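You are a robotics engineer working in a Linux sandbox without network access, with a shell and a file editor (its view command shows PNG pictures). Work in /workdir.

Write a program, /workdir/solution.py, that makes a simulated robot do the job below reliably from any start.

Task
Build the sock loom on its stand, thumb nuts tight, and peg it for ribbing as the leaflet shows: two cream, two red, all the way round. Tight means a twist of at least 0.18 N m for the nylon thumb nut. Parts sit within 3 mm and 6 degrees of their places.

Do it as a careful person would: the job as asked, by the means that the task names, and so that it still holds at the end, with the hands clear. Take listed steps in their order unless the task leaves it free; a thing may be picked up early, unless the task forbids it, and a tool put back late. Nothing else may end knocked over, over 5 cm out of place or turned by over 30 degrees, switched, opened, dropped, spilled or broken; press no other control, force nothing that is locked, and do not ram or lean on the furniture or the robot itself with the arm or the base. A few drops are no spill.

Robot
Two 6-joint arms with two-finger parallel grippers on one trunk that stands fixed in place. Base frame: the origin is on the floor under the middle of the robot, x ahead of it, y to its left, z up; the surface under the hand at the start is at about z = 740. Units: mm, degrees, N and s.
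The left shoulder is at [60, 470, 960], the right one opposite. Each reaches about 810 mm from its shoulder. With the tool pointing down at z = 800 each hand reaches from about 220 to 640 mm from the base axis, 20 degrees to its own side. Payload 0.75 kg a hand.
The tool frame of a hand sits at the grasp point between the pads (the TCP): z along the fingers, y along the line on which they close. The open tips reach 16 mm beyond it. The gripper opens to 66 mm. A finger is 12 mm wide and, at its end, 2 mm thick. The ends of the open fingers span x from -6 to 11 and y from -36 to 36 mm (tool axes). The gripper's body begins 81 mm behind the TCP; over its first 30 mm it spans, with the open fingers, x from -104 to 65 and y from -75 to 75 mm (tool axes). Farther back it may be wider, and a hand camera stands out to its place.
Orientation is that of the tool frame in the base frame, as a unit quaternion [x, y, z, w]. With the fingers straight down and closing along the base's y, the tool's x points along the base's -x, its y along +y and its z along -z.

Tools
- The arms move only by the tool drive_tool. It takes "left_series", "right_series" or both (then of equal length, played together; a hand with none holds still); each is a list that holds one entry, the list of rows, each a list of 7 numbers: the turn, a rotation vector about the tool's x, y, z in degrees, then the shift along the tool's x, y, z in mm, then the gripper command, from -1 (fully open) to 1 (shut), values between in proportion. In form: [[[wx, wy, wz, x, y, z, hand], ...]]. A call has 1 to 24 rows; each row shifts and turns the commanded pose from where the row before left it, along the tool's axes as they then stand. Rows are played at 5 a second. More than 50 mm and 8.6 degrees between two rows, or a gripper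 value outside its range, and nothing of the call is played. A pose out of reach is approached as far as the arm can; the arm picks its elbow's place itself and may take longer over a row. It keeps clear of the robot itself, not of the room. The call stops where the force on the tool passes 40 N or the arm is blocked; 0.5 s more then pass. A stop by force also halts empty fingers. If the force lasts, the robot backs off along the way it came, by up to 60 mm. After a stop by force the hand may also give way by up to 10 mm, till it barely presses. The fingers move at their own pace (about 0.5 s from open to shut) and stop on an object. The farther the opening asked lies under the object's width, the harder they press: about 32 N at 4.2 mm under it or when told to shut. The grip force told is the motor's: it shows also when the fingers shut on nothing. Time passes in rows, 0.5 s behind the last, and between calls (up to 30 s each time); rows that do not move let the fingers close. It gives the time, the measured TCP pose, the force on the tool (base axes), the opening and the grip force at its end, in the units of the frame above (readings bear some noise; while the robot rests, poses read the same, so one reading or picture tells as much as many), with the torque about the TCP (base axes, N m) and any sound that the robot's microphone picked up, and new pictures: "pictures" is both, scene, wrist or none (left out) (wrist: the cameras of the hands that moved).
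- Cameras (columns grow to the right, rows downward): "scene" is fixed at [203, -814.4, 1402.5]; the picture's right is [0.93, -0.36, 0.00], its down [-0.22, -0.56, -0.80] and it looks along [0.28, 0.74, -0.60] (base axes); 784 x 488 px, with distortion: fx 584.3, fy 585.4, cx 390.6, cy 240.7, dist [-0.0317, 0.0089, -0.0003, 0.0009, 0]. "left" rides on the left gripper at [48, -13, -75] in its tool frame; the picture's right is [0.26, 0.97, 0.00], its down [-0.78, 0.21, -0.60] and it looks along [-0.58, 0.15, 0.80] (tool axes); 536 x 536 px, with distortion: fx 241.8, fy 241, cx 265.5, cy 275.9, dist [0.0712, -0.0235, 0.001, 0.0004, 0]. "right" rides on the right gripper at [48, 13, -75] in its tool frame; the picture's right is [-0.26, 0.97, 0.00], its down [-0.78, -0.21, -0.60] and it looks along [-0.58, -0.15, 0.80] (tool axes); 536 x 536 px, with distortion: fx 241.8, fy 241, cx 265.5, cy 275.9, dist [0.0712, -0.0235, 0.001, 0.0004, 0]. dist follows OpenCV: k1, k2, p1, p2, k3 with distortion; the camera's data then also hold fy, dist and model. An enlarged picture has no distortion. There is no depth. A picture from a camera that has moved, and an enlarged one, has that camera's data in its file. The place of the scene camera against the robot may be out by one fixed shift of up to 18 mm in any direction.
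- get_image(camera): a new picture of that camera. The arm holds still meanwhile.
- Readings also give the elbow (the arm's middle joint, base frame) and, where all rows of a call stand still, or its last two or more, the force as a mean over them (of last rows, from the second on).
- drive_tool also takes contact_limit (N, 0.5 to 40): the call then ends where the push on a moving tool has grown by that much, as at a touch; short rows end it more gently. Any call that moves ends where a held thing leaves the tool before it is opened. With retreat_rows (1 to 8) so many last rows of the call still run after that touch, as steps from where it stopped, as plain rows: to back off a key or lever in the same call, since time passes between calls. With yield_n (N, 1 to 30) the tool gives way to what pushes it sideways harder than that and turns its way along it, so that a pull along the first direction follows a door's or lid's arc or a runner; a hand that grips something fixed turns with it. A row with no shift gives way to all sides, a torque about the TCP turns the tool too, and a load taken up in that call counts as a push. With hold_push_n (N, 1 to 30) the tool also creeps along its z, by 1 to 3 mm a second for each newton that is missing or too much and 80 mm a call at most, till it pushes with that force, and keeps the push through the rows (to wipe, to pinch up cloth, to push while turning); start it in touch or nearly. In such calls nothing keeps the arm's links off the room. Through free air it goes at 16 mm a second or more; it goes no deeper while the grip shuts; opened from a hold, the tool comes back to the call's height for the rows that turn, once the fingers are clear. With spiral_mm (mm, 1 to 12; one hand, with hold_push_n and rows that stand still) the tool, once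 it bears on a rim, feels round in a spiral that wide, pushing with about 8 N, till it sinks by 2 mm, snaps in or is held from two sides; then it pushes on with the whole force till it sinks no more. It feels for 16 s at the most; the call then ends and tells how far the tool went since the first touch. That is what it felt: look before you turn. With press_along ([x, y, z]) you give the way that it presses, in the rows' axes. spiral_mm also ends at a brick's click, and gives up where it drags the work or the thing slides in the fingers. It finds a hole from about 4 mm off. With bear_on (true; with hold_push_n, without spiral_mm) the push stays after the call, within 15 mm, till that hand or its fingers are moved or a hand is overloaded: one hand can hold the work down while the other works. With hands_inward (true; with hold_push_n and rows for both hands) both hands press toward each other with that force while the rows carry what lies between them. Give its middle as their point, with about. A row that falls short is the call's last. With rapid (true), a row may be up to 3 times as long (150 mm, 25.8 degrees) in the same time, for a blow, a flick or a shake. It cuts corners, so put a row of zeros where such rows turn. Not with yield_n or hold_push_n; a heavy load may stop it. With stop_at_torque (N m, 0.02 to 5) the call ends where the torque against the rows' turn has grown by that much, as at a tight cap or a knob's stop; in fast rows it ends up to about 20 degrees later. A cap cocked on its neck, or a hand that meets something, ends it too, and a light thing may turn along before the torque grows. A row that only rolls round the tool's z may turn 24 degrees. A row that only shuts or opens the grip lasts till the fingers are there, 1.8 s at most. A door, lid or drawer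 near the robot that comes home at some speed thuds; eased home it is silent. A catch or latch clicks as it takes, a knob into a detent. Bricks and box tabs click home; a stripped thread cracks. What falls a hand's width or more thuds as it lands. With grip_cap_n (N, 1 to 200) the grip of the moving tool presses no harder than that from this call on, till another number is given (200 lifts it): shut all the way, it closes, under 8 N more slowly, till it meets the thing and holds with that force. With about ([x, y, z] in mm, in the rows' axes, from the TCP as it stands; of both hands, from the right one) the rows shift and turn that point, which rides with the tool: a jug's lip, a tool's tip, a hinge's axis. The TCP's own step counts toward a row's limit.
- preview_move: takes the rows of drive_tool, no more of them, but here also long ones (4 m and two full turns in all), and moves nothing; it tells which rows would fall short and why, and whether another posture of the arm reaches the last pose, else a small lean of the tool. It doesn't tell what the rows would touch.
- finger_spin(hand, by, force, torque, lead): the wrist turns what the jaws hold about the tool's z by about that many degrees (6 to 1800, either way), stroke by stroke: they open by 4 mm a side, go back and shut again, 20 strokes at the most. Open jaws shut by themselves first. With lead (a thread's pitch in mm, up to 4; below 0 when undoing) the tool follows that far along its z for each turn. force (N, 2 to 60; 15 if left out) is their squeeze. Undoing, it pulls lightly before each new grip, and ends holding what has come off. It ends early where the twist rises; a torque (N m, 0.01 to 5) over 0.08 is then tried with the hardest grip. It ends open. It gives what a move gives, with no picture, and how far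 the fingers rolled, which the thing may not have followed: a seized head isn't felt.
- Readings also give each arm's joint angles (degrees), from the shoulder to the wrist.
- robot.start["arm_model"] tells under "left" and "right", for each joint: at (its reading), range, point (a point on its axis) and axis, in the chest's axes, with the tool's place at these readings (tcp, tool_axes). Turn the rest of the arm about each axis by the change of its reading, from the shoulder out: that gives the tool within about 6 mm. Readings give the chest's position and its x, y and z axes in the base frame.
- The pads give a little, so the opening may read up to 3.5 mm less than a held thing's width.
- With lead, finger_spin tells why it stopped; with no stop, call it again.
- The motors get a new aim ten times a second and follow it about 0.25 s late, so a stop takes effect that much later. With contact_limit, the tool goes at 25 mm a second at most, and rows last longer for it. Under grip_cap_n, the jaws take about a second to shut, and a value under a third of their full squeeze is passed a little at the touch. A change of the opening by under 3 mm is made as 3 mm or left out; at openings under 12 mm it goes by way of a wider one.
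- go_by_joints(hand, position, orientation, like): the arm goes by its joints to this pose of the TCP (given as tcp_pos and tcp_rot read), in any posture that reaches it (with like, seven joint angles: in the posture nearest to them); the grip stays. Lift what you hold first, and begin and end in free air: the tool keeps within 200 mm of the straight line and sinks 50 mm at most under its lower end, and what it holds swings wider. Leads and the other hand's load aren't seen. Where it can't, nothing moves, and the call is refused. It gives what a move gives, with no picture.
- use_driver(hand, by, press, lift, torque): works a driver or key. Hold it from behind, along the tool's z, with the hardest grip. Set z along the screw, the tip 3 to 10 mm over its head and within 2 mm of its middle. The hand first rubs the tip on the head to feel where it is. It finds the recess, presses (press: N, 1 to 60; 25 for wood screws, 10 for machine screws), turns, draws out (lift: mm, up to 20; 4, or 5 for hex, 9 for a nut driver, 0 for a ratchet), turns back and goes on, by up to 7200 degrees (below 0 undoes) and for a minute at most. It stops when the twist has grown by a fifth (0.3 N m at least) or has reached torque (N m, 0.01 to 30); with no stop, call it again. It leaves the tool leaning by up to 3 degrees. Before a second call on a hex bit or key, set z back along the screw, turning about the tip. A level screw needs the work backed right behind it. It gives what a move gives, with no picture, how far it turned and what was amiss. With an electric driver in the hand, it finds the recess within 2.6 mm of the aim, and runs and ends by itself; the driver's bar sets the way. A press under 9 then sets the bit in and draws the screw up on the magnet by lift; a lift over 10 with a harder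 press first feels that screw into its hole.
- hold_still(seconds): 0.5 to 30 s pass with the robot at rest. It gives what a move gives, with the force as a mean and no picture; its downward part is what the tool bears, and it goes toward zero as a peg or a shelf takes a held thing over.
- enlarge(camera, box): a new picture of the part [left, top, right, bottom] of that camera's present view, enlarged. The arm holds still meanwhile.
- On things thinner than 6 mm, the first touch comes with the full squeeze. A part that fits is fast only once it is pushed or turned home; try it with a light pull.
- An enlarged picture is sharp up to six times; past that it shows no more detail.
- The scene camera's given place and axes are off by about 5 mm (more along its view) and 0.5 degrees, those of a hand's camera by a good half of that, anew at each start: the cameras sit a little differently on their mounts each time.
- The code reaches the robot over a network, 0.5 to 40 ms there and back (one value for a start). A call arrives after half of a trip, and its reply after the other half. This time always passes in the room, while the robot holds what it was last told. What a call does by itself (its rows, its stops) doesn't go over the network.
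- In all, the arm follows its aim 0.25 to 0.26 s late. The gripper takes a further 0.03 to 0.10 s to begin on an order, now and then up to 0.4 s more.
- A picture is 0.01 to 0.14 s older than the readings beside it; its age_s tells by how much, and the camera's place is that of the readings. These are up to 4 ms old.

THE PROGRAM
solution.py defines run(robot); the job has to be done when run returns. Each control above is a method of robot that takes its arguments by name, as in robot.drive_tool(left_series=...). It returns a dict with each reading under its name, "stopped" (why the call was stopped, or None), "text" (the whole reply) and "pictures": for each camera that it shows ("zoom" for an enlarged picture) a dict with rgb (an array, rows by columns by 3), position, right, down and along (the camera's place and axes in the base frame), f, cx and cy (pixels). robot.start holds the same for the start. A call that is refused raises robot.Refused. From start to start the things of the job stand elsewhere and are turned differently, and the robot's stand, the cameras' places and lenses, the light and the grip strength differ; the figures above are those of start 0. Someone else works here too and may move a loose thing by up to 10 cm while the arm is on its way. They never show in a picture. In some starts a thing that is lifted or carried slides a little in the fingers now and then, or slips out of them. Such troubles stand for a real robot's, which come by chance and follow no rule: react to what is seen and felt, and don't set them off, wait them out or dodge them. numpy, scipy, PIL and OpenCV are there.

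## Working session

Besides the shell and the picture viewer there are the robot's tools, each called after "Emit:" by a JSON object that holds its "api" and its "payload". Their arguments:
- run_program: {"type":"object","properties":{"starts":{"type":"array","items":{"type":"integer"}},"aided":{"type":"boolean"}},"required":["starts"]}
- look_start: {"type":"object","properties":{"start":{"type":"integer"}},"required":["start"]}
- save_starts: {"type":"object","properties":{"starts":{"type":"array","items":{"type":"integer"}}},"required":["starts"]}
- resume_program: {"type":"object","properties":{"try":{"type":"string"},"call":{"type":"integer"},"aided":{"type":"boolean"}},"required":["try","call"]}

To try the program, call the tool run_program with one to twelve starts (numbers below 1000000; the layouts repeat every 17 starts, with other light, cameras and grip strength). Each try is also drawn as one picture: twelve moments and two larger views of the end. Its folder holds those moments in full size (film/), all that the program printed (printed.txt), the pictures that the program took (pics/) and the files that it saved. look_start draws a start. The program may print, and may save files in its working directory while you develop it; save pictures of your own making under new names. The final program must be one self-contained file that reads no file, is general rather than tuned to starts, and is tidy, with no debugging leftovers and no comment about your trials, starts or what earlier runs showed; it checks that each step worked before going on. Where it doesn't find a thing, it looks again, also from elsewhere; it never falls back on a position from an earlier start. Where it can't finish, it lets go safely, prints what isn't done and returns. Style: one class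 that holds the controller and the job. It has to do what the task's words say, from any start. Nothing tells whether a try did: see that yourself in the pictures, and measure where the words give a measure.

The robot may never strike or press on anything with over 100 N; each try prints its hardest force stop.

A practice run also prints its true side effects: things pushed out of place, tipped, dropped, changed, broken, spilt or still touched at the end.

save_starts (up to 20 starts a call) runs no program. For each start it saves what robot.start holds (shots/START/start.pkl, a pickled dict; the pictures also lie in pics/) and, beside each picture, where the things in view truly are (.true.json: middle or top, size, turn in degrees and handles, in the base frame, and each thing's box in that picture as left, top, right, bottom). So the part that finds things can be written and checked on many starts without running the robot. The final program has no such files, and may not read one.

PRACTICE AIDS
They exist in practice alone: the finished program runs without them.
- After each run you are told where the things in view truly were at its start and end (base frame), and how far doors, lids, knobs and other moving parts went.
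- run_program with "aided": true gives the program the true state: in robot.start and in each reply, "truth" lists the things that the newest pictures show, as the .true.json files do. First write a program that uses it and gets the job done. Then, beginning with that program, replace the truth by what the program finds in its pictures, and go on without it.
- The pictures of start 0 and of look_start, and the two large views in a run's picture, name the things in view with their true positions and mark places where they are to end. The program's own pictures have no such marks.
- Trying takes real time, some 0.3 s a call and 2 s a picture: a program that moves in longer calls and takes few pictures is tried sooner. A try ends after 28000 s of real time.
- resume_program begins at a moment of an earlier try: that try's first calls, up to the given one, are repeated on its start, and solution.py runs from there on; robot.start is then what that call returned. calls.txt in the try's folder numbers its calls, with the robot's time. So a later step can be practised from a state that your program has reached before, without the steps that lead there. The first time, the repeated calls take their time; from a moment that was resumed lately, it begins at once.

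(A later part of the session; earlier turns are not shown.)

View /workdir/out/last_93.png

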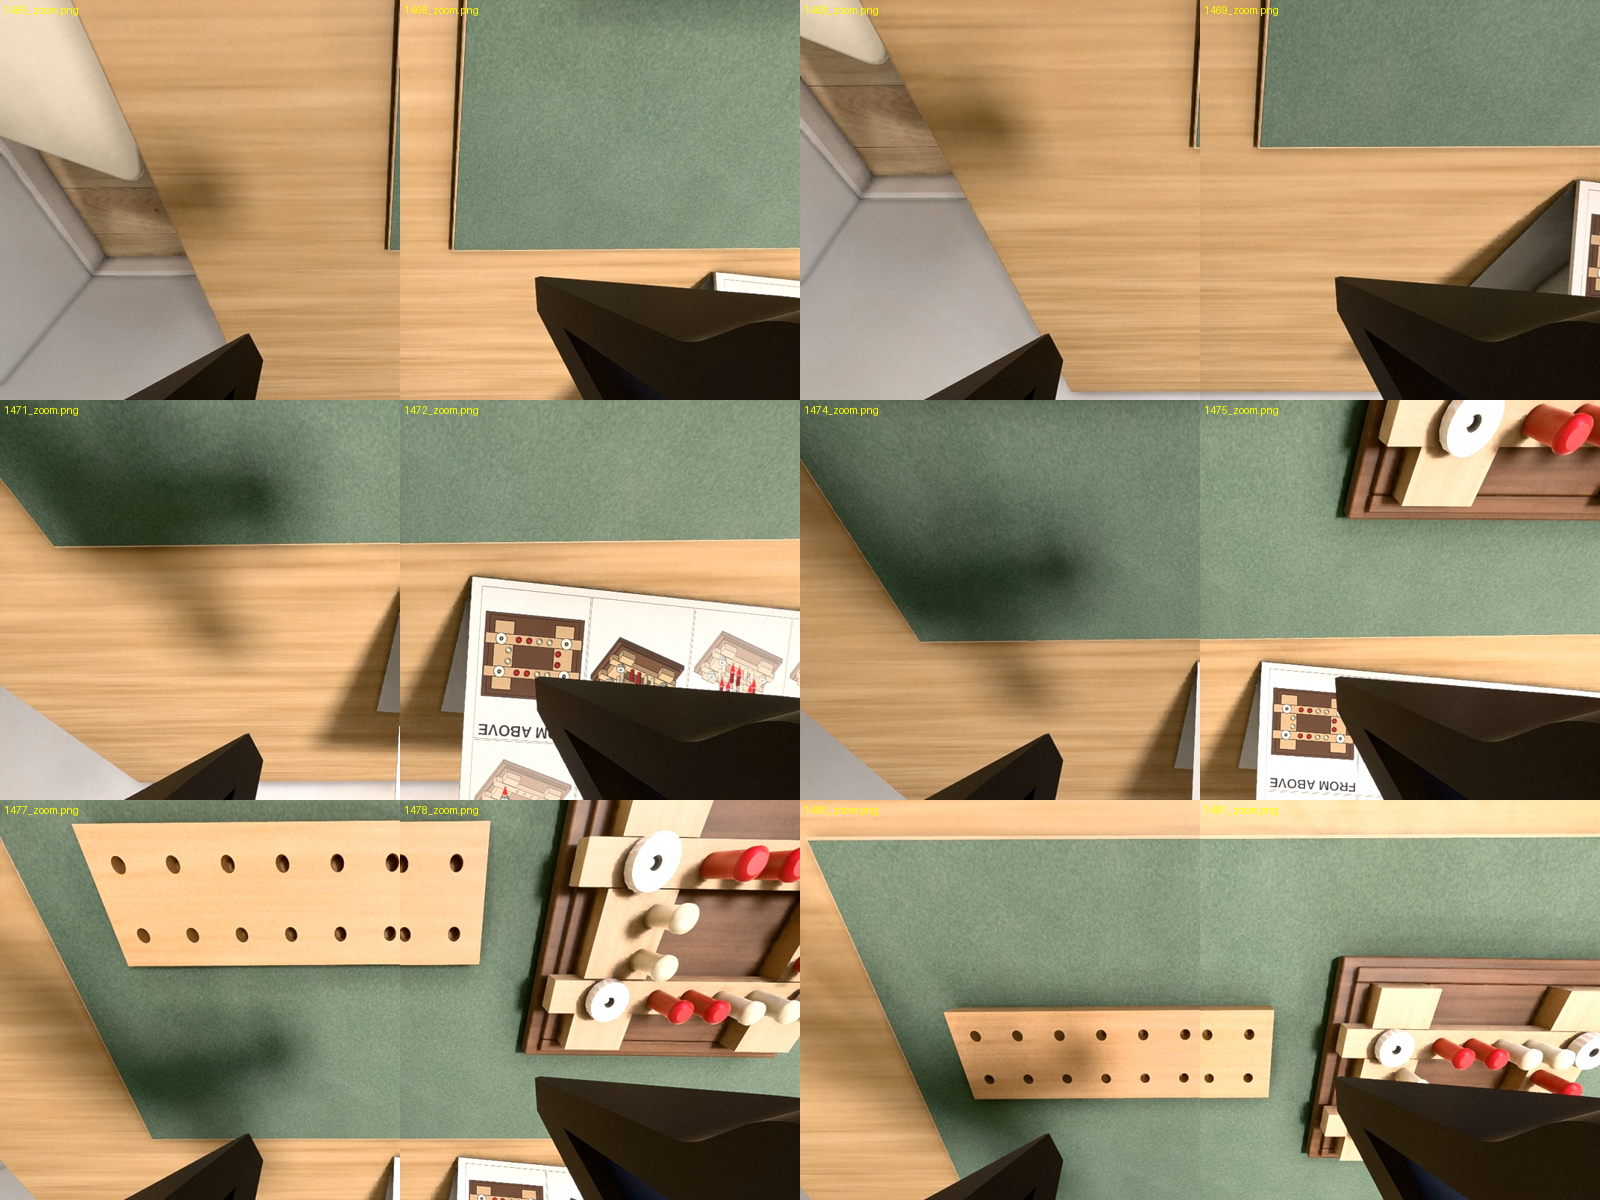

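View /workdir/out/last_97.png

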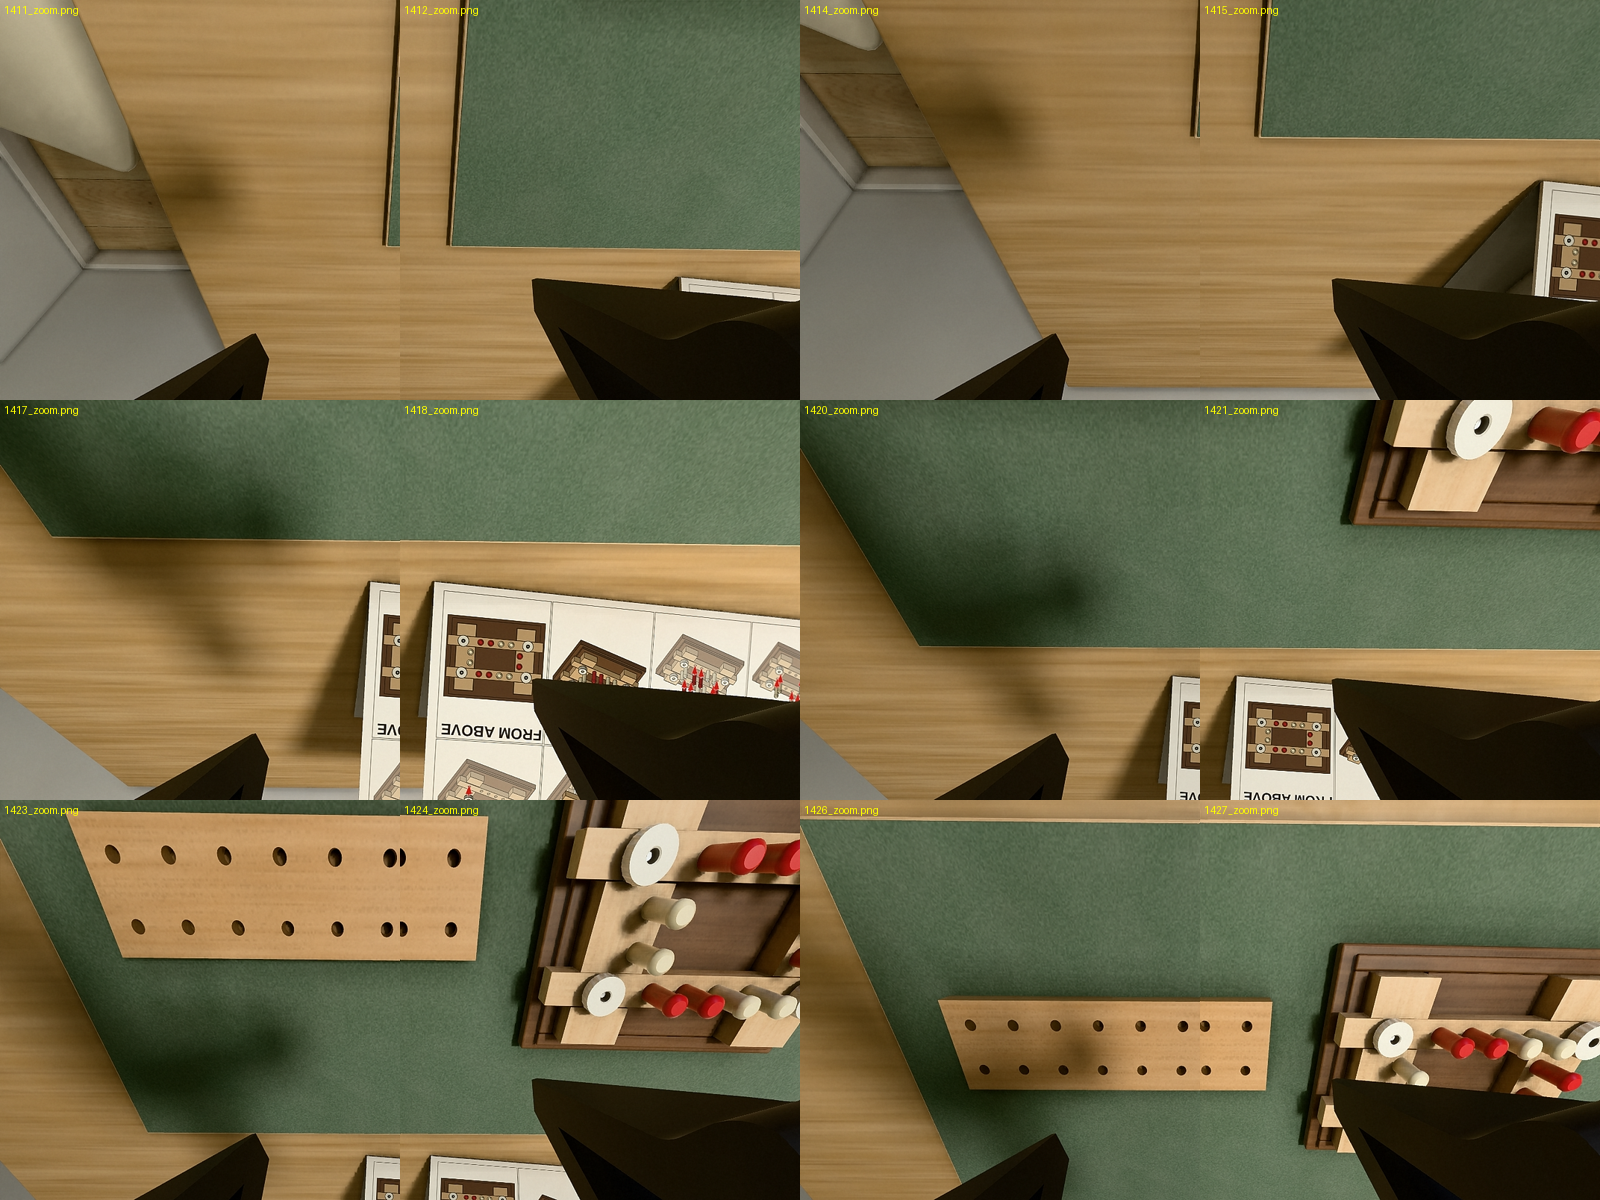

